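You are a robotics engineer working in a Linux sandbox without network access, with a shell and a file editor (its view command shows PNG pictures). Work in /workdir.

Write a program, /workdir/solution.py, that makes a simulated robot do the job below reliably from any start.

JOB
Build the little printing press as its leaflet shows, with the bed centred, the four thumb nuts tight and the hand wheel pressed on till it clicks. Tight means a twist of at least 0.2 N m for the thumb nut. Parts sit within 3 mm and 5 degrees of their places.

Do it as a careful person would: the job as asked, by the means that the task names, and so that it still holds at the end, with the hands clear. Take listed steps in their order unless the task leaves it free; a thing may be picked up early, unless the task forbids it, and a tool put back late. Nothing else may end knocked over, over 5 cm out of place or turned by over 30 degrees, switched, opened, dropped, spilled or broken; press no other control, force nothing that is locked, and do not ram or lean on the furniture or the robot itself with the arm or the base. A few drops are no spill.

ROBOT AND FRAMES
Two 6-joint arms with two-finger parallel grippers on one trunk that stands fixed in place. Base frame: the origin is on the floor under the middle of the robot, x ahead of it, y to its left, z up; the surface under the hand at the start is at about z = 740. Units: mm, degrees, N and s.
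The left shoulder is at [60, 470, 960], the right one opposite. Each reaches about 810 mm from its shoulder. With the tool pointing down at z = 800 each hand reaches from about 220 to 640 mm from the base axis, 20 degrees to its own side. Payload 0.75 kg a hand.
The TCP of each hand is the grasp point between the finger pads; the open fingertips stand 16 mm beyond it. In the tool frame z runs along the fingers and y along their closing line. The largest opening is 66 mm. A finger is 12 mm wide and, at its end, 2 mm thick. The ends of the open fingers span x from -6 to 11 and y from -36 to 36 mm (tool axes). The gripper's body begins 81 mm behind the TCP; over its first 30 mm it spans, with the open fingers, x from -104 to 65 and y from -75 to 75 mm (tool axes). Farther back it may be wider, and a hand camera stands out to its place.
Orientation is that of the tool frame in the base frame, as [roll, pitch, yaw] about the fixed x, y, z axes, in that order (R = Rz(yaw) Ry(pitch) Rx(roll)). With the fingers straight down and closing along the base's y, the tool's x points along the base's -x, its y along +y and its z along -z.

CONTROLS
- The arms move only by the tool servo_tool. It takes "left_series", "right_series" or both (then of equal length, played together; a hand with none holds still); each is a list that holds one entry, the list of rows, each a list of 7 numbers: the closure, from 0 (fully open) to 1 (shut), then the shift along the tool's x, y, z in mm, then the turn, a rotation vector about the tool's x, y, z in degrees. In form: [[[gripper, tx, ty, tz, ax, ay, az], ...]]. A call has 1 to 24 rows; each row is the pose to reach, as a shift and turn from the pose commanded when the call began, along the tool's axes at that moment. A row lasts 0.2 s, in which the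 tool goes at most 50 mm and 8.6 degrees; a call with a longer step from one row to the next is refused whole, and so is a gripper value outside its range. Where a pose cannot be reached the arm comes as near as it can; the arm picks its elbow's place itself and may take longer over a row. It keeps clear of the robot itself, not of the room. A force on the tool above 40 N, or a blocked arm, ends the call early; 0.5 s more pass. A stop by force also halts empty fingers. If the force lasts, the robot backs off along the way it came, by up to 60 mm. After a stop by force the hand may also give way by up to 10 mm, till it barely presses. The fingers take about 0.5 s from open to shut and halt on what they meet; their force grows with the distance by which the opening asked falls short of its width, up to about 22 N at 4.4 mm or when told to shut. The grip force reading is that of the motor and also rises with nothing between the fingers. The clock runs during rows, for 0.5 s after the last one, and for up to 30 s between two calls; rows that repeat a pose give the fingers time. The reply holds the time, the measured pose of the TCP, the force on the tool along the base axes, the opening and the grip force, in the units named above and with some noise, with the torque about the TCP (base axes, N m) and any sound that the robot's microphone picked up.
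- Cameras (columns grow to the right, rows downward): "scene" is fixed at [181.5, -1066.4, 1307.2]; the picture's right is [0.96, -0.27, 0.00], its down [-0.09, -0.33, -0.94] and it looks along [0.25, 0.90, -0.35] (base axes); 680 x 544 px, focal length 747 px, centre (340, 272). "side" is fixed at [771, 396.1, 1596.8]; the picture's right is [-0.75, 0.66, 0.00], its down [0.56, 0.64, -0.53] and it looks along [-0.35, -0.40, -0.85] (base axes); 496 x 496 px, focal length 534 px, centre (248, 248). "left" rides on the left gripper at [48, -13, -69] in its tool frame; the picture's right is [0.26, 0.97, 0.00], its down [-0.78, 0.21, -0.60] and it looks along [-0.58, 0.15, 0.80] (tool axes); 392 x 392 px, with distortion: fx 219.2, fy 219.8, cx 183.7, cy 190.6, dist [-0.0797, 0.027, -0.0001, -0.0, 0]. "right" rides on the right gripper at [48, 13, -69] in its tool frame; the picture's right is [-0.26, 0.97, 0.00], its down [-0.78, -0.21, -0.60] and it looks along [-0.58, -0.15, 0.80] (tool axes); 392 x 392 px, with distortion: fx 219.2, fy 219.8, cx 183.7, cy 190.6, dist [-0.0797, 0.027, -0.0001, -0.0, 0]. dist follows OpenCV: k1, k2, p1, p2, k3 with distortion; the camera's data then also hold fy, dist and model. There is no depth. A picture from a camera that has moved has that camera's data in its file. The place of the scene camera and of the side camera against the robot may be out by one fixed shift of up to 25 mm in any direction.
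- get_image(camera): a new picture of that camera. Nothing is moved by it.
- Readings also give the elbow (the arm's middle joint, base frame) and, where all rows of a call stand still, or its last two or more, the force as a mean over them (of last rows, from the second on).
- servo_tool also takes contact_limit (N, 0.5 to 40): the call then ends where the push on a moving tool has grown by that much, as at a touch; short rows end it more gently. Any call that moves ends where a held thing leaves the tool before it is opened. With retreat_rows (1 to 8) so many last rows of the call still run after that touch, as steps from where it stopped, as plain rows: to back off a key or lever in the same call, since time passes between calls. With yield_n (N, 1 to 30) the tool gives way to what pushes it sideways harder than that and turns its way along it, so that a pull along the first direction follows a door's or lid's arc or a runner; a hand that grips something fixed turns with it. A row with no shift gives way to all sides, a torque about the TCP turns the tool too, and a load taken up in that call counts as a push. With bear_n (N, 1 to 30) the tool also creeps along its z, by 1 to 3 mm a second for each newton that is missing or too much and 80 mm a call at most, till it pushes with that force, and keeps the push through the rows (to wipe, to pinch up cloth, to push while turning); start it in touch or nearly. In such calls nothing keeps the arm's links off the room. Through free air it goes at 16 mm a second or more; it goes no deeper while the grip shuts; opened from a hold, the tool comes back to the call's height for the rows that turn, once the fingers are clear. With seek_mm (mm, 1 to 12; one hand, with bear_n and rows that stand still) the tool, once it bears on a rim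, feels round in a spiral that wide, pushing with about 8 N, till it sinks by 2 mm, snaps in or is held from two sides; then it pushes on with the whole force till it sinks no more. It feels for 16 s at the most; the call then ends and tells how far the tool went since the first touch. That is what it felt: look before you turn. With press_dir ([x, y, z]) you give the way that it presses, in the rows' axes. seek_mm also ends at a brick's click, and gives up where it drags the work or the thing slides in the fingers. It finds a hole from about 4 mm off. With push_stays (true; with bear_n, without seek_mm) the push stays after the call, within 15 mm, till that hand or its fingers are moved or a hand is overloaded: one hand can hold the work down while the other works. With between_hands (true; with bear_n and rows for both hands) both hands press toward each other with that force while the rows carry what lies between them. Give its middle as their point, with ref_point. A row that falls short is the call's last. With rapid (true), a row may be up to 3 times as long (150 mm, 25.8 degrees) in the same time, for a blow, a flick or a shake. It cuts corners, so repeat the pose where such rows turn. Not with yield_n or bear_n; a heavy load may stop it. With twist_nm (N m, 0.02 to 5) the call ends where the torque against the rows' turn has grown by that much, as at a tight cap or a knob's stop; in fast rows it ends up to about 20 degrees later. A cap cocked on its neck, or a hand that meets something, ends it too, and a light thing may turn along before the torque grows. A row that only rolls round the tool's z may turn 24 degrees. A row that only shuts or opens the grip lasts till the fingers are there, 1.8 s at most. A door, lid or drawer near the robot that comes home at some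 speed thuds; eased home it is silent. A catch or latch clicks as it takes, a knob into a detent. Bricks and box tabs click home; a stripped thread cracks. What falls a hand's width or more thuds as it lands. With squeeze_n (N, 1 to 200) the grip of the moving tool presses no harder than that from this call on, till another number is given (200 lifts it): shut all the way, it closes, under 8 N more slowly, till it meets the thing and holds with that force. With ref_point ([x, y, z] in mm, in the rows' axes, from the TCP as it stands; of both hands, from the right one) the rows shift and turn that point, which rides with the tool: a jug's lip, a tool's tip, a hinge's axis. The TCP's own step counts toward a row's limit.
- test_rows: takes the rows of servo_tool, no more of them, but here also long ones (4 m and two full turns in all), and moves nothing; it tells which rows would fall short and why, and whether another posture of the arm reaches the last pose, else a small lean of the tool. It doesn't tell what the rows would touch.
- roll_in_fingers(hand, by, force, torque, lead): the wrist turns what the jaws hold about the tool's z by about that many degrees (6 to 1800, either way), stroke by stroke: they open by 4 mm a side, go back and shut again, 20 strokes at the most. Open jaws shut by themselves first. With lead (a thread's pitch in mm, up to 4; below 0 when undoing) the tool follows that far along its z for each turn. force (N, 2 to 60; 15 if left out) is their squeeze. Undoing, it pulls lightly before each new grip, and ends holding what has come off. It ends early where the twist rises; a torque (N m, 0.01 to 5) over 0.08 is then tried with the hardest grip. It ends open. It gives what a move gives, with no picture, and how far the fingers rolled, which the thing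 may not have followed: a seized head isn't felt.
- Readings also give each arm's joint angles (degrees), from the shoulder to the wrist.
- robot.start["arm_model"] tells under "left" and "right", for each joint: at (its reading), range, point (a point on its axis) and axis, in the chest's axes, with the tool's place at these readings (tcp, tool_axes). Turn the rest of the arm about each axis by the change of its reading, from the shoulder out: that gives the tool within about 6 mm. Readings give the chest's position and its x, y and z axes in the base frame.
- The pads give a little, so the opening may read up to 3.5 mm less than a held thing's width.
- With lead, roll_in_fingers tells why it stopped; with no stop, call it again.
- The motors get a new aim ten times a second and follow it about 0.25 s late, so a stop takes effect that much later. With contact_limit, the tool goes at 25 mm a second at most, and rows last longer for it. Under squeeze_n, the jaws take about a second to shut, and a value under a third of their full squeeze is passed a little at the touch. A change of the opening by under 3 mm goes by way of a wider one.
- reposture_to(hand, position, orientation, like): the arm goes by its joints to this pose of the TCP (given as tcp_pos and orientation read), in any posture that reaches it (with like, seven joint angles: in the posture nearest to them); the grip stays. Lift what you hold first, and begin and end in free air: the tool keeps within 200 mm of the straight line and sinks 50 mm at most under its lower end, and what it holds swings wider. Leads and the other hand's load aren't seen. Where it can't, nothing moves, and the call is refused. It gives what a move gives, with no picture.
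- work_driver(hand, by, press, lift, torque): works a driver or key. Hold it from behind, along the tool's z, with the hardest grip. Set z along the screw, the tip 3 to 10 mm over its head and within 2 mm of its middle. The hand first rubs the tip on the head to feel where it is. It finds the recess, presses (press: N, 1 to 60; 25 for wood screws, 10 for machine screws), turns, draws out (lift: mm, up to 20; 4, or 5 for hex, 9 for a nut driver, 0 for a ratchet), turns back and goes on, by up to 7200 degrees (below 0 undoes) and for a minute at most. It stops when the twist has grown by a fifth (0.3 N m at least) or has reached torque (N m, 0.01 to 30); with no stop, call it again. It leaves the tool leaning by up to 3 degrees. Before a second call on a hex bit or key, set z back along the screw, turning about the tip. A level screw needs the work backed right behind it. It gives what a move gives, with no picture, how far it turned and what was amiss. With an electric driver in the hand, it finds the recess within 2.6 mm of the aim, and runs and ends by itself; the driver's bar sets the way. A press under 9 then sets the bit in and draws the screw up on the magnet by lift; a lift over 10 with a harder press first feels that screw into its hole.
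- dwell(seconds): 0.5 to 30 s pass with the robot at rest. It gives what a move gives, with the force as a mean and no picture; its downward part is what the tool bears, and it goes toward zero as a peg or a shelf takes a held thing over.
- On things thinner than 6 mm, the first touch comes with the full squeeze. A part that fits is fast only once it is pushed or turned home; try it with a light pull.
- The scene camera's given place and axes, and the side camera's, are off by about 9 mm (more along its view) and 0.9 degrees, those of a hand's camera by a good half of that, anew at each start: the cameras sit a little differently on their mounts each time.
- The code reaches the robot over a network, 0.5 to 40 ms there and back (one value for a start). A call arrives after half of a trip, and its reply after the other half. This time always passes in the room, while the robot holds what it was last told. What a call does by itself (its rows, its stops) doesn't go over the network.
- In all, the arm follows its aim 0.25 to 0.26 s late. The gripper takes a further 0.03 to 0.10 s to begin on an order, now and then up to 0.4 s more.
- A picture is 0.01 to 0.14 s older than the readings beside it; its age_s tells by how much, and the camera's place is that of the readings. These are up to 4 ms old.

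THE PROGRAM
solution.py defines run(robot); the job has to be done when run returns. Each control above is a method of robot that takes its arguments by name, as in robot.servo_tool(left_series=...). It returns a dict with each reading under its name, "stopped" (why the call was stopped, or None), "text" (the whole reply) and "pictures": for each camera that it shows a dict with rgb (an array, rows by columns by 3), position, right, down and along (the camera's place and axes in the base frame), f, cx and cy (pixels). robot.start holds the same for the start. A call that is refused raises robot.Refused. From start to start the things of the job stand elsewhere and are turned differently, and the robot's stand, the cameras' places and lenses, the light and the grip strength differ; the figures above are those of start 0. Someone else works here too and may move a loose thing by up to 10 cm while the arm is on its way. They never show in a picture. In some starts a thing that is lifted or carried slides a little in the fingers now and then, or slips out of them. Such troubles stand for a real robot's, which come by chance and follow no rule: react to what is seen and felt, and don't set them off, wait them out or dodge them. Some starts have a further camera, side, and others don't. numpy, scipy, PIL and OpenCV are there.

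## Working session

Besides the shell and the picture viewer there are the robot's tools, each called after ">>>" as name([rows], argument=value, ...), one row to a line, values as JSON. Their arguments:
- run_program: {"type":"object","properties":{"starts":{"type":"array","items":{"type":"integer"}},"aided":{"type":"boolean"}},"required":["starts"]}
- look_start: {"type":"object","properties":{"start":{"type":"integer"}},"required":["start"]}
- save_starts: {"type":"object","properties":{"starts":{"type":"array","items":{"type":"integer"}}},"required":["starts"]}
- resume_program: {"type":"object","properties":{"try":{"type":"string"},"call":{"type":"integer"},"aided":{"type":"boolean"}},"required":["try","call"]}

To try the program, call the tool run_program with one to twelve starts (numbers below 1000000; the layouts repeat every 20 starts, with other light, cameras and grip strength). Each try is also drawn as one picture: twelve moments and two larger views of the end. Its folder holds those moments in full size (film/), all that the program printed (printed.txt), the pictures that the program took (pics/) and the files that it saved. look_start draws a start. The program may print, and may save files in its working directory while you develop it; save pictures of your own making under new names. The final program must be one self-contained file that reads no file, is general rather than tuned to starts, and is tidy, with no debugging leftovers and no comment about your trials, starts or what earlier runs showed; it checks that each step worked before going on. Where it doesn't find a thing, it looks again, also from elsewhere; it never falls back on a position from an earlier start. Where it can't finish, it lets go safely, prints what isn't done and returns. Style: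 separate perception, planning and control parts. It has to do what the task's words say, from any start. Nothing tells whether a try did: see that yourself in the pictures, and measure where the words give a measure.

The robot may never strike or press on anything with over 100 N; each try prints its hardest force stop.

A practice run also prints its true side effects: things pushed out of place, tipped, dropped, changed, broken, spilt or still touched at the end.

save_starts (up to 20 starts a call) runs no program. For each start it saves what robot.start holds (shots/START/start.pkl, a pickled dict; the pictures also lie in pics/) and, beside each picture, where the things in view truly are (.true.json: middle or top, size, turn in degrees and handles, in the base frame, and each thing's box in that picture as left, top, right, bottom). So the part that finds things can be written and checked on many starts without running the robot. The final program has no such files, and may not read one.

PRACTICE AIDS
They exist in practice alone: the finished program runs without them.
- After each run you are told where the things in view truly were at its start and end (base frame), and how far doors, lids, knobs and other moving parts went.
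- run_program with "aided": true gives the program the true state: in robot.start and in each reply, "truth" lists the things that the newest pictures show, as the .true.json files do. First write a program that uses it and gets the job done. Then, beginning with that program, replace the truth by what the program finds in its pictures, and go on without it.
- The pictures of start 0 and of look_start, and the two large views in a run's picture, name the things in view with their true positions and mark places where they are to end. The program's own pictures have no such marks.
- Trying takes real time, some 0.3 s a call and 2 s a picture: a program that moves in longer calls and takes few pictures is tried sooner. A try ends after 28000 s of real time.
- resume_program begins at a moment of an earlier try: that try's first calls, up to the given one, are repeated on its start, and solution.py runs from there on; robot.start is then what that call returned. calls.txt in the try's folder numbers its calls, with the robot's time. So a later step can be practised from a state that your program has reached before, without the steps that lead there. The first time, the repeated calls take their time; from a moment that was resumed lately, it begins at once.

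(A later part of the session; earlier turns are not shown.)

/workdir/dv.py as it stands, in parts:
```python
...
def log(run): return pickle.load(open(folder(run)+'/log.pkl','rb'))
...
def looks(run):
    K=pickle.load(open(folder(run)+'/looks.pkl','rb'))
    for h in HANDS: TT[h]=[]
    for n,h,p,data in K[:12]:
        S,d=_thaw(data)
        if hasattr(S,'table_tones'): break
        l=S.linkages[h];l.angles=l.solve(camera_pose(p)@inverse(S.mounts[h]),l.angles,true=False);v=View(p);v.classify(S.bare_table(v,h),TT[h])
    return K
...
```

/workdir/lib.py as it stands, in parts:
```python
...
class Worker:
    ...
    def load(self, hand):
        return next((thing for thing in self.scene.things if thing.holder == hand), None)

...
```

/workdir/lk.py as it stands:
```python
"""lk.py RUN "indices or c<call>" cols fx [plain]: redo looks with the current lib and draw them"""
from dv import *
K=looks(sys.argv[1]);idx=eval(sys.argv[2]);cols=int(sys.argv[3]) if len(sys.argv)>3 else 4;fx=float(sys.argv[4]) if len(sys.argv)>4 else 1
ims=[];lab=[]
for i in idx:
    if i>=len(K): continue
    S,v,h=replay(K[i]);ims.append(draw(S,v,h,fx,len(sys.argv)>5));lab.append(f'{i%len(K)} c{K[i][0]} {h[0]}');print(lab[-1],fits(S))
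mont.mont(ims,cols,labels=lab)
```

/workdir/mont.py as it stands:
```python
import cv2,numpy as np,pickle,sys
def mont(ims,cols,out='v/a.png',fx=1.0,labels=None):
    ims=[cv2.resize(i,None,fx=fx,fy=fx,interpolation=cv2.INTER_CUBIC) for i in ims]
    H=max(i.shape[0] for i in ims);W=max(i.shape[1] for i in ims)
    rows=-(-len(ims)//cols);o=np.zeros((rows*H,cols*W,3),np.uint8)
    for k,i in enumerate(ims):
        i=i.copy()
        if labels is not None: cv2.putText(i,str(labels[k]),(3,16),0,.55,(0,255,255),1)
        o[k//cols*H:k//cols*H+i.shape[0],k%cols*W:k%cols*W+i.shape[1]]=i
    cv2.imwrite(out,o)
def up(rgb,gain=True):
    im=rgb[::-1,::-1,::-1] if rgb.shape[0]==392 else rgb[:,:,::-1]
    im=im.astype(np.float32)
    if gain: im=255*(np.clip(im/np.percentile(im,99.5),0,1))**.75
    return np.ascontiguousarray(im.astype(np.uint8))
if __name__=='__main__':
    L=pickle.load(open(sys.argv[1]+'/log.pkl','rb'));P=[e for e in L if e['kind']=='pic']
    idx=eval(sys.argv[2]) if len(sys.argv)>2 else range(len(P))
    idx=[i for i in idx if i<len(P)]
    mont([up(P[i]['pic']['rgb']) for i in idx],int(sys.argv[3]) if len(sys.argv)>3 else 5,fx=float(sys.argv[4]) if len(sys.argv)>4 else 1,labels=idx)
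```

>>> run_program(starts=[68,69,70,71,72,73,74,75,76,77])

```text
start 68: the program ran to its end; ended at 1234 s after 850 calls; force stops 0; side effects: none; picture: runs/024_start68/film.png
truly, at the start (base frame, mm): press base middle [481.0, 50.0, 801.0], turned -77.0 degrees; black saddle block middle [402.0, 188.0, 752.0], turned -77.0 degrees; white spacer block middle [325.0, 111.0, 762.0], turned -104.0 degrees; red clamp block middle [431.0, 297.0, 751.0], turned -90.0 degrees; bed rest middle [429.0, 356.0, 763.0], turned 28.0 degrees; black saddle block middle [444.0, -82.0, 752.0], turned -75.0 degrees; white spacer block middle [420.0, -152.0, 762.0], turned -94.0 degrees; red clamp block middle [436.0, -228.0, 751.0], turned -78.0 degrees; bed rest middle [455.0, -308.0, 763.0], turned 5.0 degrees; black roller middle [614.0, -150.0, 762.0], turned 180.0 degrees; silver roller middle [678.0, -171.0, 762.0], turned 180.0 degrees; press bed middle [669.0, 212.0, 746.0], turned -5.0 degrees; thumb nut middle [586.0, 191.0, 747.0], turned 72.0 degrees; thumb nut middle [495.0, 246.0, 747.0], turned 99.0 degrees; thumb nut middle [538.0, -97.0, 747.0], turned 93.0 degrees; thumb nut middle [497.0, -142.0, 747.0], turned 87.0 degrees
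truly, at the end (base frame, mm): press base middle [323.0, 15.0, 801.0], turned -100.0 degrees; black saddle block middle [333.0, 74.0, 767.0], turned -100.0 degrees; white spacer block middle [333.0, 73.0, 801.0], turned -100.0 degrees; red clamp block middle [333.0, 73.0, 835.0], turned -100.0 degrees; bed rest middle [380.0, 5.0, 778.0], turned 81.0 degrees; black saddle block middle [313.0, -45.0, 767.0], turned -99.0 degrees; white spacer block middle [313.0, -44.0, 801.0], turned -99.0 degrees; red clamp block middle [313.0, -45.0, 835.0], turned -100.0 degrees; bed rest middle [265.0, 24.0, 778.0], turned 81.0 degrees; black roller middle [323.0, 15.0, 779.0], turned -9.0 degrees; silver roller middle [320.0, -5.0, 824.0], turned 171.0 degrees; press bed middle [323.0, 13.0, 801.0], turned 80.0 degrees; thumb nut middle [360.0, 69.0, 853.0], turned 25.0 degrees; thumb nut middle [305.0, 78.0, 853.0], turned 56.0 degrees; thumb nut middle [285.0, -40.0, 853.0], turned 89.0 degrees; thumb nut middle [340.0, -49.0, 853.0], turned 69.0 degrees
BUILT
clock 1233.7 real 2221

start 69: the program ran to its end; ended at 1743 s after 1241 calls; force stops 1, the hardest at 46 N; side effects: none; picture: runs/024_start69/film.png
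truly, at the start (base frame, mm): press base middle [572.0, 52.0, 801.0], turned -91.0 degrees; black saddle block middle [412.0, 48.0, 752.0], turned -61.0 degrees; white spacer block middle [470.0, 239.0, 762.0], turned -63.0 degrees; red clamp block middle [363.0, 207.0, 751.0], turned -102.0 degrees; bed rest middle [508.0, 382.0, 763.0], turned 20.0 degrees; black saddle block middle [449.0, -91.0, 752.0], turned -105.0 degrees; white spacer block middle [387.0, -25.0, 762.0], turned -98.0 degrees; red clamp block middle [331.0, -108.0, 751.0], turned -118.0 degrees; bed rest middle [359.0, -245.0, 763.0], turned -11.0 degrees; black roller middle [614.0, -150.0, 762.0], turned 180.0 degrees; silver roller middle [678.0, -171.0, 762.0], turned 180.0 degrees; press bed middle [645.0, 269.0, 746.0], turned -27.0 degrees; thumb nut middle [451.0, 134.0, 747.0], turned 85.0 degrees; thumb nut middle [546.0, 293.0, 747.0], turned 97.0 degrees; thumb nut middle [540.0, -105.0, 747.0], turned 92.0 degrees; thumb nut middle [546.0, -161.0, 747.0], turned 86.0 degrees
truly, at the end (base frame, mm): press base middle [319.0, 6.0, 801.0], turned -101.0 degrees; black saddle block middle [329.0, 65.0, 767.0], turned -102.0 degrees; white spacer block middle [329.0, 65.0, 801.0], turned -101.0 degrees; red clamp block middle [329.0, 65.0, 835.0], turned -101.0 degrees; bed rest middle [375.0, -5.0, 778.0], turned 79.0 degrees; black saddle block middle [307.0, -53.0, 767.0], turned -100.0 degrees; white spacer block middle [307.0, -53.0, 801.0], turned -100.0 degrees; red clamp block middle [308.0, -53.0, 835.0], turned -101.0 degrees; bed rest middle [262.0, 17.0, 778.0], turned 79.0 degrees; black roller middle [318.0, 6.0, 779.0], turned 170.0 degrees; silver roller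 middle [315.0, -14.0, 824.0], turned 169.0 degrees; press bed middle [318.0, 5.0, 801.0], turned 80.0 degrees; thumb nut middle [357.0, 60.0, 853.0], turned 52.0 degrees; thumb nut middle [302.0, 70.0, 853.0], turned 40.0 degrees; thumb nut middle [280.0, -48.0, 853.0], turned 99.0 degrees; thumb nut middle [335.0, -58.0, 853.0], turned 65.0 degrees
TROUBLE the rest is not where it was 51.9
TROUBLE the black roller does not go in 630.8
TROUBLE the fingers did not close on the silver roller 946.0
BUILT
clock 1742.8 real 2888

start 70: the program ran to its end; ended at 1186 s after 825 calls; force stops 1, the hardest at 40 N; side effects: none; picture: runs/024_start70/film.png
truly, at the start (base frame, mm): press base middle [574.0, 39.0, 801.0], turned -79.0 degrees; black saddle block middle [434.0, 170.0, 752.0], turned -93.0 degrees; white spacer block middle [413.0, 252.0, 762.0], turned -96.0 degrees; red clamp block middle [407.0, 297.0, 751.0], turned -96.0 degrees; bed rest middle [378.0, 354.0, 763.0], turned -10.0 degrees; black saddle block middle [468.0, -103.0, 752.0], turned -86.0 degrees; white spacer block middle [358.0, -75.0, 762.0], turned -110.0 degrees; red clamp block middle [401.0, -227.0, 751.0], turned -65.0 degrees; bed rest middle [508.0, -293.0, 763.0], turned -3.0 degrees; black roller middle [614.0, -150.0, 762.0], turned 180.0 degrees; silver roller middle [678.0, -171.0, 762.0], turned 180.0 degrees; press bed middle [630.0, 293.0, 746.0], turned 7.0 degrees; thumb nut middle [417.0, 67.0, 747.0], turned 91.0 degrees; thumb nut middle [553.0, 204.0, 747.0], turned 118.0 degrees; thumb nut middle [563.0, -92.0, 747.0], turned 107.0 degrees; thumb nut middle [437.0, -150.0, 747.0], turned 79.0 degrees
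truly, at the end (base frame, mm): press base middle [315.0, 5.0, 801.0], turned -101.0 degrees; black saddle block middle [327.0, 64.0, 767.0], turned -101.0 degrees; white spacer block middle [326.0, 65.0, 801.0], turned -102.0 degrees; red clamp block middle [327.0, 64.0, 835.0], turned -102.0 degrees; bed rest middle [372.0, -6.0, 778.0], turned 79.0 degrees; black saddle block middle [302.0, -53.0, 767.0], turned -101.0 degrees; white spacer block middle [302.0, -54.0, 801.0], turned -101.0 degrees; red clamp block middle [303.0, -54.0, 835.0], turned -102.0 degrees; bed rest middle [258.0, 17.0, 778.0], turned 79.0 degrees; black roller middle [314.0, 6.0, 779.0], turned -12.0 degrees; silver roller middle [310.0, -14.0, 824.0], turned 168.0 degrees; press bed middle [315.0, 5.0, 801.0], turned 79.0 degrees; thumb nut middle [354.0, 59.0, 853.0], turned 76.0 degrees; thumb nut middle [299.0, 70.0, 853.0], turned 58.0 degrees; thumb nut middle [275.0, -48.0, 853.0], turned -93.0 degrees; thumb nut middle [330.0, -59.0, 853.0], turned 68.0 degrees
TROUBLE the nut is not where it was 95.0
BUILT
clock 1186.3 real 2075

start 71: the program ran to its end; ended at 2701 s after 2277 calls; force stops 0; side effects: press cap1 is still touched; picture: runs/024_start71/film.png
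truly, at the start (base frame, mm): press base middle [571.0, 45.0, 801.0], turned -77.0 degrees; black saddle block middle [430.0, 204.0, 752.0], turned -83.0 degrees; white spacer block middle [357.0, 142.0, 762.0], turned -104.0 degrees; red clamp block middle [409.0, 288.0, 751.0], turned -116.0 degrees; bed rest middle [469.0, 408.0, 763.0], turned -29.0 degrees; black saddle block middle [365.0, 10.0, 752.0], turned -71.0 degrees; white spacer block middle [383.0, -143.0, 762.0], turned -121.0 degrees; red clamp block middle [511.0, -177.0, 751.0], turned -82.0 degrees; bed rest middle [472.0, -293.0, 763.0], turned -16.0 degrees; black roller middle [614.0, -150.0, 762.0], turned 180.0 degrees; silver roller middle [678.0, -171.0, 762.0], turned 180.0 degrees; press bed middle [650.0, 256.0, 746.0], turned -5.0 degrees; thumb nut middle [502.0, 226.0, 747.0], turned 96.0 degrees; thumb nut middle [554.0, 260.0, 747.0], turned 113.0 degrees; thumb nut middle [558.0, -87.0, 747.0], turned 70.0 degrees; thumb nut middle [503.0, -129.0, 747.0], turned 96.0 degrees
truly, at the end (base frame, mm): press base middle [331.0, 25.0, 801.0], turned -97.0 degrees; black saddle block middle [339.0, 85.0, 767.0], turned -97.0 degrees; white spacer block middle [338.0, 85.0, 802.0], turned -97.0 degrees; red clamp block middle [338.0, 84.0, 835.0], turned -97.0 degrees; bed rest middle [389.0, 19.0, 778.0], turned 83.0 degrees; black saddle block middle [324.0, -35.0, 767.0], turned 83.0 degrees; white spacer block middle [325.0, -34.0, 806.0], turned -97.0 degrees; red clamp block middle [324.0, -34.0, 845.0], turned -97.0 degrees; bed rest middle [273.0, 32.0, 778.0], turned 83.0 degrees; black roller middle [331.0, 26.0, 782.0], turned -18.0 degrees; silver roller middle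 [329.0, 5.0, 827.0], turned 176.0 degrees; press bed middle [331.0, 27.0, 803.0], turned 83.0 degrees; thumb nut middle [356.0, 202.0, 747.0], turned 87.0 degrees; thumb nut middle [282.0, 245.0, 747.0], turned 86.0 degrees; thumb nut middle [558.0, -87.0, 747.0], turned 70.0 degrees; thumb nut middle [503.0, -129.0, 747.0], turned 96.0 degrees
TROUBLE a part slipped out of the fingers 83.3
DROPPED saddle [354.3  -4.  786.3]
TROUBLE a part slipped out of the fingers 185.7
DROPPED saddle [423.6 189.6 785.4]
TROUBLE the black roller does not sit at its place 409.9
TROUBLE the black roller does not sit at its place 480.9
TROUBLE the spacer does not go in 908.0
TROUBLE the silver roller does not sit at its place 1189.5
TROUBLE the silver roller does not sit at its place 1219.2
TROUBLE the silver roller does not sit at its place 1250.9
TROUBLE the silver roller does not sit at its place 1287.1
TROUBLE the silver roller does not sit at its place 1317.4
TROUBLE the clamp does not go in 1689.8
TROUBLE the clamp does not go in 1952.5
TROUBLE the clamp does not go in 2215.3
TROUBLE the clamp does not go in 2479.5
lf.rig.play({self: commands}, **options)
  File "solution.py", line 1290, in play
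    stopped = self.send({arm: (arm.rows(batch[:, i]), batch[-1, i]) for i, arm in enumerate(arms)}, **options)
  File "solution.py", line 1297, in send
    reply = self.call("servo_tool", **options, **{arm.hand + "_series": [rows] for arm, (rows, _) in moves.items()})
  File "solution.py", line 1270, in call
    self.reply = getattr(self.robot, control)(**arguments)
                 ~~~~~~~~~~~~~~~~~~~~~~~~~~~~^^^^^^^^^^^^^
  File "solution.py", line 2180, in call
    if r.get("clock", 0) > CAP: raise RuntimeError("time cap")
                                ^^^^^^^^^^^^^^^^^^^^^^^^^^^^^^
RuntimeError: time cap

clock 2699.4 real 5114

start 72: the program ran to its end; ended at 1279 s after 905 calls; force stops 2, the hardest at 44 N; side effects: none; picture: runs/024_start72/film.png
truly, at the start (base frame, mm): press base middle [571.0, 43.0, 801.0], turned -82.0 degrees; black saddle block middle [453.0, 175.0, 752.0], turned -88.0 degrees; white spacer block middle [475.0, 238.0, 762.0], turned -80.0 degrees; red clamp block middle [370.0, 222.0, 751.0], turned -76.0 degrees; bed rest middle [564.0, 401.0, 763.0], turned 3.0 degrees; black saddle block middle [497.0, -142.0, 752.0], turned -91.0 degrees; white spacer block middle [331.0, -89.0, 762.0], turned -114.0 degrees; red clamp block middle [460.0, -191.0, 751.0], turned -102.0 degrees; bed rest middle [376.0, -262.0, 763.0], turned -31.0 degrees; black roller middle [614.0, -150.0, 762.0], turned 180.0 degrees; silver roller middle [678.0, -171.0, 762.0], turned 180.0 degrees; press bed middle [645.0, 282.0, 746.0], turned -12.0 degrees; thumb nut middle [424.0, 130.0, 747.0], turned 92.0 degrees; thumb nut middle [548.0, 193.0, 747.0], turned 91.0 degrees; thumb nut middle [530.0, -83.0, 747.0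], turned 99.0 degrees; thumb nut middle [430.0, -20.0, 747.0], turned 122.0 degrees
truly, at the end (base frame, mm): press base middle [324.0, 16.0, 801.0], turned -96.0 degrees; black saddle block middle [330.0, 76.0, 767.0], turned -96.0 degrees; white spacer block middle [331.0, 76.0, 801.0], turned -97.0 degrees; red clamp block middle [331.0, 77.0, 835.0], turned -96.0 degrees; bed rest middle [382.0, 11.0, 778.0], turned 84.0 degrees; black saddle block middle [318.0, -43.0, 767.0], turned -96.0 degrees; white spacer block middle [318.0, -43.0, 801.0], turned -96.0 degrees; red clamp block middle [318.0, -43.0, 835.0], turned -96.0 degrees; bed rest middle [267.0, 23.0, 778.0], turned 84.0 degrees; black roller middle [324.0, 17.0, 779.0], turned -6.0 degrees; silver roller middle [322.0, -3.0, 824.0], turned 173.0 degrees; press bed middle [323.0, 17.0, 801.0], turned -96.0 degrees; thumb nut middle [303.0, 79.0, 853.0], turned 100.0 degrees; thumb nut middle [359.0, 73.0, 853.0], turned 45.0 degrees; thumb nut middle [290.0, -40.0, 853.0], turned 145.0 degrees; thumb nut middle [346.0, -46.0, 853.0], turned 105.0 degrees
TROUBLE the fingers did not close on the nut 943.4
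BUILT
clock 1279.0 real 2204

start 73: the program ran to its end; ended at 1300 s after 910 calls; force stops 0; side effects: none; picture: runs/024_start73/film.png
truly, at the start (base frame, mm): press base middle [560.0, 50.0, 801.0], turned -90.0 degrees; black saddle block middle [481.0, 237.0, 752.0], turned -60.0 degrees; white spacer block middle [377.0, 125.0, 762.0], turned -66.0 degrees; red clamp block middle [442.0, 297.0, 751.0], turned -81.0 degrees; bed rest middle [399.0, 371.0, 763.0], turned 34.0 degrees; black saddle block middle [434.0, -82.0, 752.0], turned -81.0 degrees; white spacer block middle [324.0, -49.0, 762.0], turned -96.0 degrees; red clamp block middle [433.0, -239.0, 751.0], turned -111.0 degrees; bed rest middle [551.0, -311.0, 763.0], turned -21.0 degrees; black roller middle [614.0, -150.0, 762.0], turned -180.0 degrees; silver roller middle [678.0, -170.0, 762.0], turned 180.0 degrees; press bed middle [622.0, 269.0, 746.0], turned 9.0 degrees; thumb nut middle [530.0, 173.0, 747.0], turned 81.0 degrees; thumb nut middle [550.0, 262.0, 747.0], turned 92.0 degrees; thumb nut middle [563.0, -85.0, 747.0], turned 73.0 degrees; thumb nut middle [480.0, -142.0, 747.0], turned 70.0 degrees
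truly, at the end (base frame, mm): press base middle [324.0, 12.0, 801.0], turned -99.0 degrees; black saddle block middle [334.0, 72.0, 767.0], turned -99.0 degrees; white spacer block middle [334.0, 72.0, 801.0], turned -100.0 degrees; red clamp block middle [335.0, 72.0, 835.0], turned -99.0 degrees; bed rest middle [381.0, 3.0, 778.0], turned 81.0 degrees; black saddle block middle [314.0, -47.0, 767.0], turned -99.0 degrees; white spacer block middle [314.0, -47.0, 801.0], turned -99.0 degrees; red clamp block middle [315.0, -47.0, 835.0], turned -99.0 degrees; bed rest middle [267.0, 21.0, 778.0], turned 81.0 degrees; black roller middle [324.0, 11.0, 779.0], turned 171.0 degrees; silver roller middle [321.0, -7.0, 824.0], turned 171.0 degrees; press bed middle [351.0, 7.0, 801.0], turned -99.0 degrees; thumb nut middle [307.0, 76.0, 853.0], turned 30.0 degrees; thumb nut middle [362.0, 67.0, 853.0], turned 33.0 degrees; thumb nut middle [287.0, -43.0, 853.0], turned -121.0 degrees; thumb nut middle [342.0, -52.0, 853.0], turned 63.0 degrees
BUILT
clock 1299.7 real 2197

start 74: the program ran to its end; ended at 1257 s after 880 calls; force stops 1, the hardest at 40 N; side effects: none; picture: runs/024_start74/film.png
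truly, at the start (base frame, mm): press base middle [549.0, 64.0, 801.0], turned -82.0 degrees; black saddle block middle [399.0, 119.0, 752.0], turned -90.0 degrees; white spacer block middle [426.0, 261.0, 762.0], turned -84.0 degrees; red clamp block middle [449.0, 196.0, 751.0], turned -86.0 degrees; bed rest middle [472.0, 394.0, 763.0], turned 8.0 degrees; black saddle block middle [460.0, -71.0, 752.0], turned -78.0 degrees; white spacer block middle [348.0, -37.0, 762.0], turned -120.0 degrees; red clamp block middle [442.0, -221.0, 751.0], turned -99.0 degrees; bed rest middle [448.0, -142.0, 763.0], turned -10.0 degrees; black roller middle [614.0, -150.0, 762.0], turned 180.0 degrees; silver roller middle [678.0, -171.0, 762.0], turned 180.0 degrees; press bed middle [655.0, 263.0, 746.0], turned -5.0 degrees; thumb nut middle [562.0, 200.0, 747.0], turned 98.0 degrees; thumb nut middle [570.0, 270.0, 747.0], turned 108.0 degrees; thumb nut middle [534.0, -91.0, 747.0], turned 99.0 degrees; thumb nut middle [532.0, -183.0, 747.0], turned 65.0 degrees
truly, at the end (base frame, mm): press base middle [318.0, 4.0, 801.0], turned -102.0 degrees; black saddle block middle [331.0, 63.0, 767.0], turned -102.0 degrees; white spacer block middle [331.0, 62.0, 801.0], turned -102.0 degrees; red clamp block middle [331.0, 63.0, 835.0], turned -103.0 degrees; bed rest middle [375.0, -8.0, 778.0], turned 78.0 degrees; black saddle block middle [305.0, -54.0, 767.0], turned -102.0 degrees; white spacer block middle [305.0, -54.0, 801.0], turned -102.0 degrees; red clamp block middle [305.0, -54.0, 835.0], turned -102.0 degrees; bed rest middle [261.0, 17.0, 778.0], turned 78.0 degrees; black roller middle [318.0, 4.0, 779.0], turned -13.0 degrees; silver roller middle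 [314.0, -15.0, 824.0], turned 168.0 degrees; press bed middle [317.0, 4.0, 801.0], turned 78.0 degrees; thumb nut middle [358.0, 57.0, 853.0], turned 52.0 degrees; thumb nut middle [303.0, 69.0, 853.0], turned 31.0 degrees; thumb nut middle [278.0, -49.0, 853.0], turned 108.0 degrees; thumb nut middle [332.0, -60.0, 853.0], turned 25.0 degrees
TROUBLE the fingers do not get down about the silver roller 517.7
BUILT
clock 1257.1 real 2226

start 75: the program ran to its end; ended at 1422 s after 1019 calls; force stops 1, the hardest at 40 N; side effects: none; picture: runs/024_start75/film.png
truly, at the start (base frame, mm): press base middle [544.0, 56.0, 801.0], turned -80.0 degrees; black saddle block middle [386.0, 80.0, 752.0], turned -91.0 degrees; white spacer block middle [326.0, 152.0, 762.0], turned -58.0 degrees; red clamp block middle [388.0, 242.0, 751.0], turned -113.0 degrees; bed rest middle [466.0, 376.0, 763.0], turned -16.0 degrees; black saddle block middle [391.0, -14.0, 752.0], turned -118.0 degrees; white spacer block middle [430.0, -129.0, 762.0], turned -99.0 degrees; red clamp block middle [451.0, -220.0, 751.0], turned -111.0 degrees; bed rest middle [394.0, -291.0, 763.0], turned -16.0 degrees; black roller middle [614.0, -150.0, 762.0], turned 180.0 degrees; silver roller middle [678.0, -171.0, 762.0], turned 180.0 degrees; press bed middle [657.0, 247.0, 746.0], turned -8.0 degrees; thumb nut middle [532.0, 188.0, 747.0], turned 87.0 degrees; thumb nut middle [491.0, 237.0, 747.0], turned 120.0 degrees; thumb nut middle [528.0, -69.0, 747.0], turned 79.0 degrees; thumb nut middle [559.0, -183.0, 747.0], turned 78.0 degrees
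truly, at the end (base frame, mm): press base middle [307.0, 2.0, 801.0], turned -102.0 degrees; black saddle block middle [320.0, 61.0, 767.0], turned -102.0 degrees; white spacer block middle [320.0, 60.0, 801.0], turned -102.0 degrees; red clamp block middle [319.0, 61.0, 835.0], turned -102.0 degrees; bed rest middle [363.0, -11.0, 778.0], turned 78.0 degrees; black saddle block middle [294.0, -57.0, 767.0], turned -102.0 degrees; white spacer block middle [294.0, -57.0, 801.0], turned -102.0 degrees; red clamp block middle [295.0, -57.0, 835.0], turned -102.0 degrees; bed rest middle [250.0, 14.0, 778.0], turned 78.0 degrees; black roller middle [307.0, 3.0, 779.0], turned 168.0 degrees; silver roller middle [303.0, -17.0, 824.0], turned 168.0 degrees; press bed middle [305.0, 2.0, 801.0], turned 78.0 degrees; thumb nut middle [292.0, 67.0, 853.0], turned 33.0 degrees; thumb nut middle [347.0, 55.0, 853.0], turned 73.0 degrees; thumb nut middle [321.0, -63.0, 853.0], turned 131.0 degrees; thumb nut middle [267.0, -51.0, 853.0], turned 92.0 degrees
TROUBLE the black roller does not go in 403.6
BUILT
clock 1422.0 real 2377

start 76: the program ran to its end; ended at 1279 s after 907 calls; force stops 0; side effects: none; picture: runs/024_start76/film.png
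truly, at the start (base frame, mm): press base middle [533.0, 50.0, 801.0], turned -77.0 degrees; black saddle block middle [355.0, 100.0, 752.0], turned -60.0 degrees; white spacer block middle [328.0, 185.0, 762.0], turned -55.0 degrees; red clamp block middle [419.0, 312.0, 751.0], turned -69.0 degrees; bed rest middle [442.0, 244.0, 763.0], turned 36.0 degrees; black saddle block middle [438.0, -130.0, 752.0], turned -66.0 degrees; white spacer block middle [345.0, -31.0, 762.0], turned -86.0 degrees; red clamp block middle [414.0, -210.0, 751.0], turned -103.0 degrees; bed rest middle [478.0, -312.0, 763.0], turned 10.0 degrees; black roller middle [614.0, -150.0, 762.0], turned 180.0 degrees; silver roller middle [678.0, -171.0, 762.0], turned 180.0 degrees; press bed middle [621.0, 259.0, 746.0], turned 1.0 degrees; thumb nut middle [533.0, 177.0, 747.0], turned 81.0 degrees; thumb nut middle [554.0, 244.0, 747.0], turned 71.0 degrees; thumb nut middle [535.0, -87.0, 747.0], turned 95.0 degrees; thumb nut middle [555.0, -157.0, 747.0], turned 99.0 degrees
truly, at the end (base frame, mm): press base middle [313.0, 9.0, 801.0], turned -97.0 degrees; black saddle block middle [321.0, 69.0, 767.0], turned -97.0 degrees; white spacer block middle [321.0, 69.0, 801.0], turned -97.0 degrees; red clamp block middle [320.0, 69.0, 835.0], turned -97.0 degrees; bed rest middle [370.0, 2.0, 778.0], turned 83.0 degrees; black saddle block middle [306.0, -51.0, 767.0], turned -97.0 degrees; white spacer block middle [306.0, -50.0, 801.0], turned -97.0 degrees; red clamp block middle [306.0, -50.0, 835.0], turned -97.0 degrees; bed rest middle [255.0, 16.0, 778.0], turned 83.0 degrees; black roller middle [313.0, 10.0, 779.0], turned -7.0 degrees; silver roller middle [310.0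, -10.0, 824.0], turned 172.0 degrees; press bed middle [312.0, 9.0, 801.0], turned 83.0 degrees; thumb nut middle [292.0, 72.0, 853.0], turned 35.0 degrees; thumb nut middle [348.0, 65.0, 853.0], turned 21.0 degrees; thumb nut middle [277.0, -47.0, 853.0], turned 104.0 degrees; thumb nut middle [333.0, -54.0, 853.0], turned 104.0 degrees
BUILT
clock 1279.4 real 2299

start 77: the program ran to its end; ended at 1497 s after 1043 calls; force stops 0; side effects: none; picture: runs/024_start77/film.png
truly, at the start (base frame, mm): press base middle [498.0, 53.0, 801.0], turned -78.0 degrees; black saddle block middle [436.0, 174.0, 752.0], turned -91.0 degrees; white spacer block middle [332.0, 166.0, 762.0], turned -94.0 degrees; red clamp block middle [508.0, 345.0, 751.0], turned -64.0 degrees; bed rest middle [357.0, 293.0, 763.0], turned 19.0 degrees; black saddle block middle [458.0, -80.0, 752.0], turned -84.0 degrees; white spacer block middle [476.0, -139.0, 762.0], turned -105.0 degrees; red clamp block middle [387.0, -204.0, 751.0], turned -62.0 degrees; bed rest middle [390.0, -266.0, 763.0], turned 5.0 degrees; black roller middle [614.0, -150.0, 762.0], turned -180.0 degrees; silver roller middle [678.0, -170.0, 762.0], turned 180.0 degrees; press bed middle [653.0, 286.0, 746.0], turned -5.0 degrees; thumb nut middle [484.0, 229.0, 747.0], turned 64.0 degrees; thumb nut middle [633.0, 157.0, 747.0], turned 90.0 degrees; thumb nut middle [531.0, -77.0, 747.0], turned 84.0 degrees; thumb nut middle [553.0, -146.0, 747.0], turned 81.0 degrees
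truly, at the end (base frame, mm): press base middle [315.0, 14.0, 801.0], turned -95.0 degrees; black saddle block middle [320.0, 75.0, 767.0], turned -95.0 degrees; white spacer block middle [320.0, 74.0, 801.0], turned -95.0 degrees; red clamp block middle [320.0, 74.0, 835.0], turned -95.0 degrees; bed rest middle [373.0, 10.0, 778.0], turned 85.0 degrees; black saddle block middle [311.0, -46.0, 767.0], turned -95.0 degrees; white spacer block middle [311.0, -45.0, 801.0], turned -95.0 degrees; red clamp block middle [311.0, -45.0, 835.0], turned -95.0 degrees; bed rest middle [258.0, 19.0, 778.0], turned 85.0 degrees; black roller middle [315.0, 14.0, 779.0], turned -4.0 degrees; silver roller middle [313.0, -5.0, 824.0], turned 175.0 degrees; press bed middle [313.0, 14.0, 801.0], turned 85.0 degrees; thumb nut middle [348.0, 72.0, 853.0], turned 26.0 degrees; thumb nut middle [292.0, 77.0, 853.0], turned -128.0 degrees; thumb nut middle [282.0, -43.0, 853.0], turned 77.0 degrees; thumb nut middle [338.0, -48.0, 853.0], turned 67.0 degrees
TROUBLE the left hand has no grasp for the clamp 539.7
BUILT
clock 1496.6 real 2672
```

```bash
cd /workdir; ls runs/024_start73; cat > fs.py <<'E'
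"""fs.py RUNPREFIX: force stops and sounds"""
from dv import *
for f in sorted(glob.glob(f'runs/{sys.argv[1]}*/log.pkl')):
    L=pickle.load(open(f,'rb'))
    for i,(n,k,r) in enumerate(L):
        s=r.get('stopped')
        if s and 'twist' not in s and 'torque' not in s or r.get('heard'):
            h='left' if 'left_series' in k else 'right'
            print(f.split('/')[1],i,r['clock'],h[0],r[h+'_tcp_pos'],r[h+'_force'],r[h+'_gripper_width'],(s or '')[:110],r.get('heard',''))
E
python3 fs.py 024; grep -n "bed" runs/024_start73/notes.txt
```

```text
calls.txt
film
film.png
log.pkl
looks.pkl
notes.txt
pics
printed.txt
solution.py
state121.pkl
state151.pkl
state199.pkl
state224.pkl
state258.pkl
state26.pkl
state305.pkl
state336.pkl
state373.pkl
state393.pkl
state414.pkl
state446.pkl
state473.pkl
state581.pkl
state701.pkl
state781.pkl
state884.pkl
state907.pkl
024_start68 842 1223.7 r [304.5, -79.5, 833.8] [0.1, -4.9, -0.5] 54.8  snap
024_start69 296 466.9 r [313.1, 28.3, 793.1] [-1.2, -3.5, -0.8] 34.7 stopped in row 7 (right hand): the arm was blocked; the commanded pose is now the measured one 
024_start69 675 946.0 r [669.0, -160.7, 770.3] [-7.8, -4.0, 1.0] 37.0 stopped in row 1 (right hand): the force on the tool passed its limit at 46 N (the readings are from after the 
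024_start69 1233 1732.5 r [301.5, -104.2, 837.9] [-5.2, -9.5, -6.0] 53.5  snap
024_start70 328 467.7 r [667.3, -148.5, 771.5] [4.1, 1.6, 2.6] 34.3 stopped in row 1 (right hand): the force on the tool passed its limit at 40 N (the readings are from after the 
024_start70 817 1176.5 r [292.9, -96.2, 834.3] [-5.9, -13.0, -6.0] 53.3  snap
024_start71 54 84.0 r [368.6, 14.3, 804.7] [2.1, 3.7, -0.3] 0.2 stopped in row 1 (right hand): the held thing left the tool; the commanded pose is now the measured one 
024_start71 110 185.7 l [433.6, 196.9, 803.4] [-4.5, 2.1, 1.4] 0.1 stopped in row 1 (left hand): the held thing left the tool; the commanded pose is now the measured one 
024_start72 663 937.5 l [318.5, 88.9, 871.1] [1.3, -1.4, 0.5] 0.0 stopped in row 15 (left hand): the held thing left the tool; the commanded pose is now the measured one 
024_start72 665 940.6 l [320.6, 107.6, 870.8] [0.0, 0.6, 0.0] 43.1 stopped in row 7 (left hand): the force on the tool passed its limit at 44 N (the readings are from after the  
024_start72 667 942.4 l [316.6, 102.4, 870.7] [2.0, -3.2, 5.2] 41.7 stopped in row 1 (left hand): the force on the tool passed its limit at 40 N (the readings are from after the  
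024_start72 897 1268.8 r [308.6, -80.7, 834.3] [3.2, 1.1, -2.8] 54.7  snap
024_start73 902 1289.9 r [304.5, -87.5, 834.8] [-4.2, -11.8, -2.0] 54.8  snap
024_start74 372 517.7 r [671.8, -149.2, 778.7] [0.9, 0.0, 6.6] 43.2 stopped in row 1 (right hand): the force on the tool passed its limit at 40 N (the readings are from after the 
024_start74 872 1247.6 r [294.6, -97.6, 838.4] [-6.0, -15.0, -0.2] 53.4  snap
024_start75 560 723.4 r [668.6, -143.5, 777.1] [10.3, 6.2, -0.8] 35.4 stopped in row 1 (right hand): the force on the tool passed its limit at 40 N (the readings are from after the 
024_start75 1011 1412.4 r [284.3, -95.6, 831.6] [3.7, -0.7, -5.3] 53.5  snap
024_start76 899 1269.6 r [302.5, -99.8, 838.5] [-0.4, -4.9, -5.0] 53.5  snap
024_start77 1035 1486.3 r [305.6, -88.7, 837.5] [-0.4, -7.0, -2.2] 53.3  snap
5:pick left bed [629.5 213.  745.7] tilt 20 58 57.6 125.1
104:pick left bed [335.3 262.7 745.3] tilt 0 58 57.4 519.0
105:peck bed [0. 0.] [ 0.3  0.4  8.6  0.1 -0.2  0.2]
108:seated bed [ 0.7 -0.   0.2  0.2  0.   0.2] [77.2 57.1 79.2] 534.5
109:== 7 bed call 393 clock 534.5 real 767
```

View /workdir/runs/024_start73/film.png

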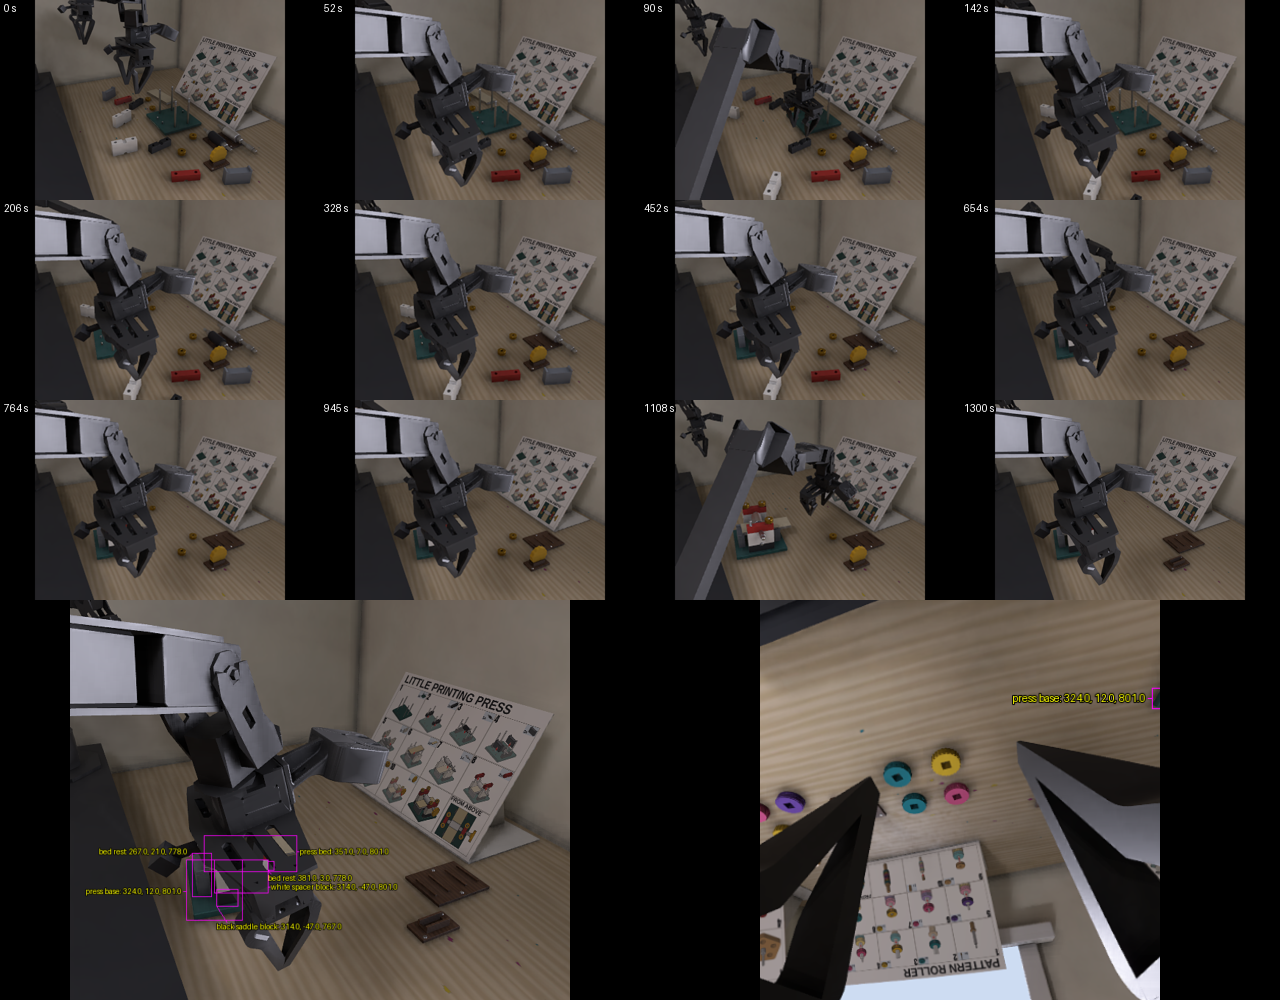

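```bash
cd /workdir && sed -n 104,135p runs/024_start73/notes.txt | cut -c1-150; python3 - <<'E'
from dv import *
K=looks('024_start73')
print([(i,n,h[0]) for i,(n,h,p,d) in enumerate(K) if 385<n<500])
E
python3 lk.py 024_start73 "[i for i,k in enumerate(K) if 390<k[0]<450][:16]" 4 0.9
```

```text
pick left bed [335.3 262.7 745.3] tilt 0 58 57.4 519.0
peck bed [0. 0.] [ 0.3  0.4  8.6  0.1 -0.2  0.2]
   slide 4.5 None [-0.8 -1.   0.7 -0.1 -0.1 -0.1] [-5.7, 10.0, -0.5]
   slide -3.3 -1.0 [ 0.4  0.4 -0.1  0.2  0.   0.1] [-8.1, 15.5, 3.5]
seated bed [ 0.7 -0.   0.2  0.2  0.   0.2] [77.2 57.1 79.2] 534.5
== 7 bed call 393 clock 534.5 real 767
pick right silver roller [ 675.7 -150.   761.4] tilt 33 32 33.8 553.8
peck silver roller [0. 0.] [ 0.4  0.1  8.8  0.1 -0.1  0.4]
   slide 4.5 None [ 0.9  0.8  3.4  0.1 -0.2 -0.1] [-0.9, -2.8, 1.6]
   slide -1 -1.0 [-1.   0.6  1.1  0.3  0.3  0.2] [0.4, 0.7, 4.7]
   slide -2.9 1.1 [-1.8  0.1  0.6  0.3  0.6  0.2] [-0.2, -0.1, 9.7]
seated silver roller [-1.6 -0.3  0.4  0.  -0.   0.1] [94.4 44.4 84. ] 571.0
== 8 silver roller call 414 clock 571.0 real 823
pick left clamp [437.7 299.4 750.7] tilt 1 20 19.1 582.9
peck clamp [-0.4 -0.3] [-0.4  0.2 40.4 -0.5  0.1  0.2]
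   slide 36.5 None [ 0.3  0.9 36.6  0.1 -0.1 -0.4] [1.2, -1.4, 4.7]
   slide 32.1 0.1 [ 0.2  0.9 30.1  0.1  0.1 -0.3] [0.9, -1.3, 4.0]
   slide 16.5 -1.0 [ 0.8  1.2 22.3  0.3 -0.1 -0.3] [2.5, -2.8, 17.2]
   slide 17.8 -1.0 [ 0.7  1.  23.1  0.2 -0.2 -0.2] [10.6, -13.2, -2.3]
   slide 18.6 -1.0 [ 0.8  1.3 22.4  0.2 -0.3 -0.2] [1.9, -0.5, 13.0]
   slide 17.9 -1.0 [-0.3 -0.3 17.2  0.  -0.2  0.1] [1.5, -3.1, 3.9]
   slide -1 -1.0 [-0.   0.8  0.4  0.   0.1  0. ] [1.1, -1.6, 7.7]
   slide -3.6 0.4 [ 0.3  1.2  0.2  0.1 -0.1  0. ] [2.7, -3.7, 15.4]
seated clamp [-0.2  0.1  0.8 -0.1  0.1  0.1] [100.   74.8  52.6] 609.5
== 9 clamp call 446 clock 609.5 real 895
pick right clamp [ 429.5 -239.   750.8] tilt 0 20 19.1 621.8
peck clamp [-0.1  0.1] [ 0.3  0.4 41.5 -0.4  0.1  0.1]
   slide 36.5 None [ 0.5  0.7 37.5  0.2  0.1 -0.2] [-4.1, -7.2, 3.2]
   slide 33.0 1.0 [-0.  -0.5 33.5 -0.1 -0.   0.3] [0.4, 1.8, 5.5]
   slide 29.0 1.5 [ 0.1  0.4 27.8  0.2 -0.2  0.2] [1.4, 1.7, 5.5]
   slide 16.5 0.3 [-0.7  0.9 17.1 -0.2  0.1 -0.2] [-0.7, 1.0, 3.8]
   slide -1 0.8 [-0.2  1.1  0.3  0.1 -0.3 -0.1] [1.0, 0.7, 6.7]
[(88, 386, 'l'), (89, 393, 'l'), (90, 396, 'r'), (91, 398, 'r'), (92, 402, 'r'), (93, 404, 'r'), (94, 406, 'r'), (95, 414, 'r'), (96, 417, 'l'), (97, 419, 'l'), (98, 423, 'l'), (99, 425, 'l'), (100, 427, 'l'), (101, 446, 'l'), (102, 449, 'r'), (103, 451, 'r'), (104, 456, 'r'), (105, 458, 'r'), (106, 460, 'r'), (107, 473, 'r'), (108, 476, 'l'), (109, 478, 'l'), (110, 484, 'l'), (111, 486, 'l'), (112, 488, 'l'), (113, 497, 'l')]
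89 c393 l base:0.97/0.83 spacer*:0.90/0.40 spacer*:0.95/0.61 bed*:0.77/0.57 saddle*:0.58/0.40 rest*:0.87/0.27 nut:0.81/0.80 silver:0.69/0.49 rest*:1.00/0.82
90 c396 r nut:0.98/0.74 silver:0.94/0.44
91 c398 r silver:0.84/0.35
92 c402 r silver*:0.79/0.32
93 c404 r base:0.96/0.80 spacer*:1.00/0.34 bed*:0.73/0.24 rest*:0.61/0.48 black *:0.97/0.52 silver*:0.86/0.57
94 c406 r spacer*:0.94/0.30 clamp:1.00/0.84 rest*:0.72/0.31 black *:0.97/0.22 silver*:0.81/0.58 rest*:0.93/0.30
95 c414 r base:0.88/0.81 spacer*:0.92/0.30 spacer*:1.00/0.68 bed*:0.63/0.26 clamp:1.00/0.85 rest*:0.68/0.46 black *:0.67/0.33 silver*:0.94/0.44
96 c417 l clamp:0.92/0.70 nut:0.80/0.80
97 c419 l clamp:0.99/0.73
98 c423 l clamp*:0.99/0.84
99 c425 l base:0.98/0.77 spacer*:0.73/0.63 spacer*:1.00/0.56 bed*:0.83/0.67 clamp*:1.00/0.85 rest*:1.00/0.35 silver*:0.88/0.45 rest*:0.80/0.41
100 c427 l base:0.95/0.77 spacer*:0.98/0.56 spacer*:1.00/0.57 bed*:0.88/0.68 clamp*:1.00/0.84 rest*:0.95/0.30 silver*:0.84/0.43
101 c446 l base:0.97/0.78 spacer*:1.00/0.28 spacer*:1.00/0.45 bed*:0.91/0.69 clamp*:1.00/0.75 rest*:0.90/0.48 silver*:0.89/0.43
102 c449 r nut:0.82/0.78 clamp:0.94/0.77 wheel:0.94/0.72
```

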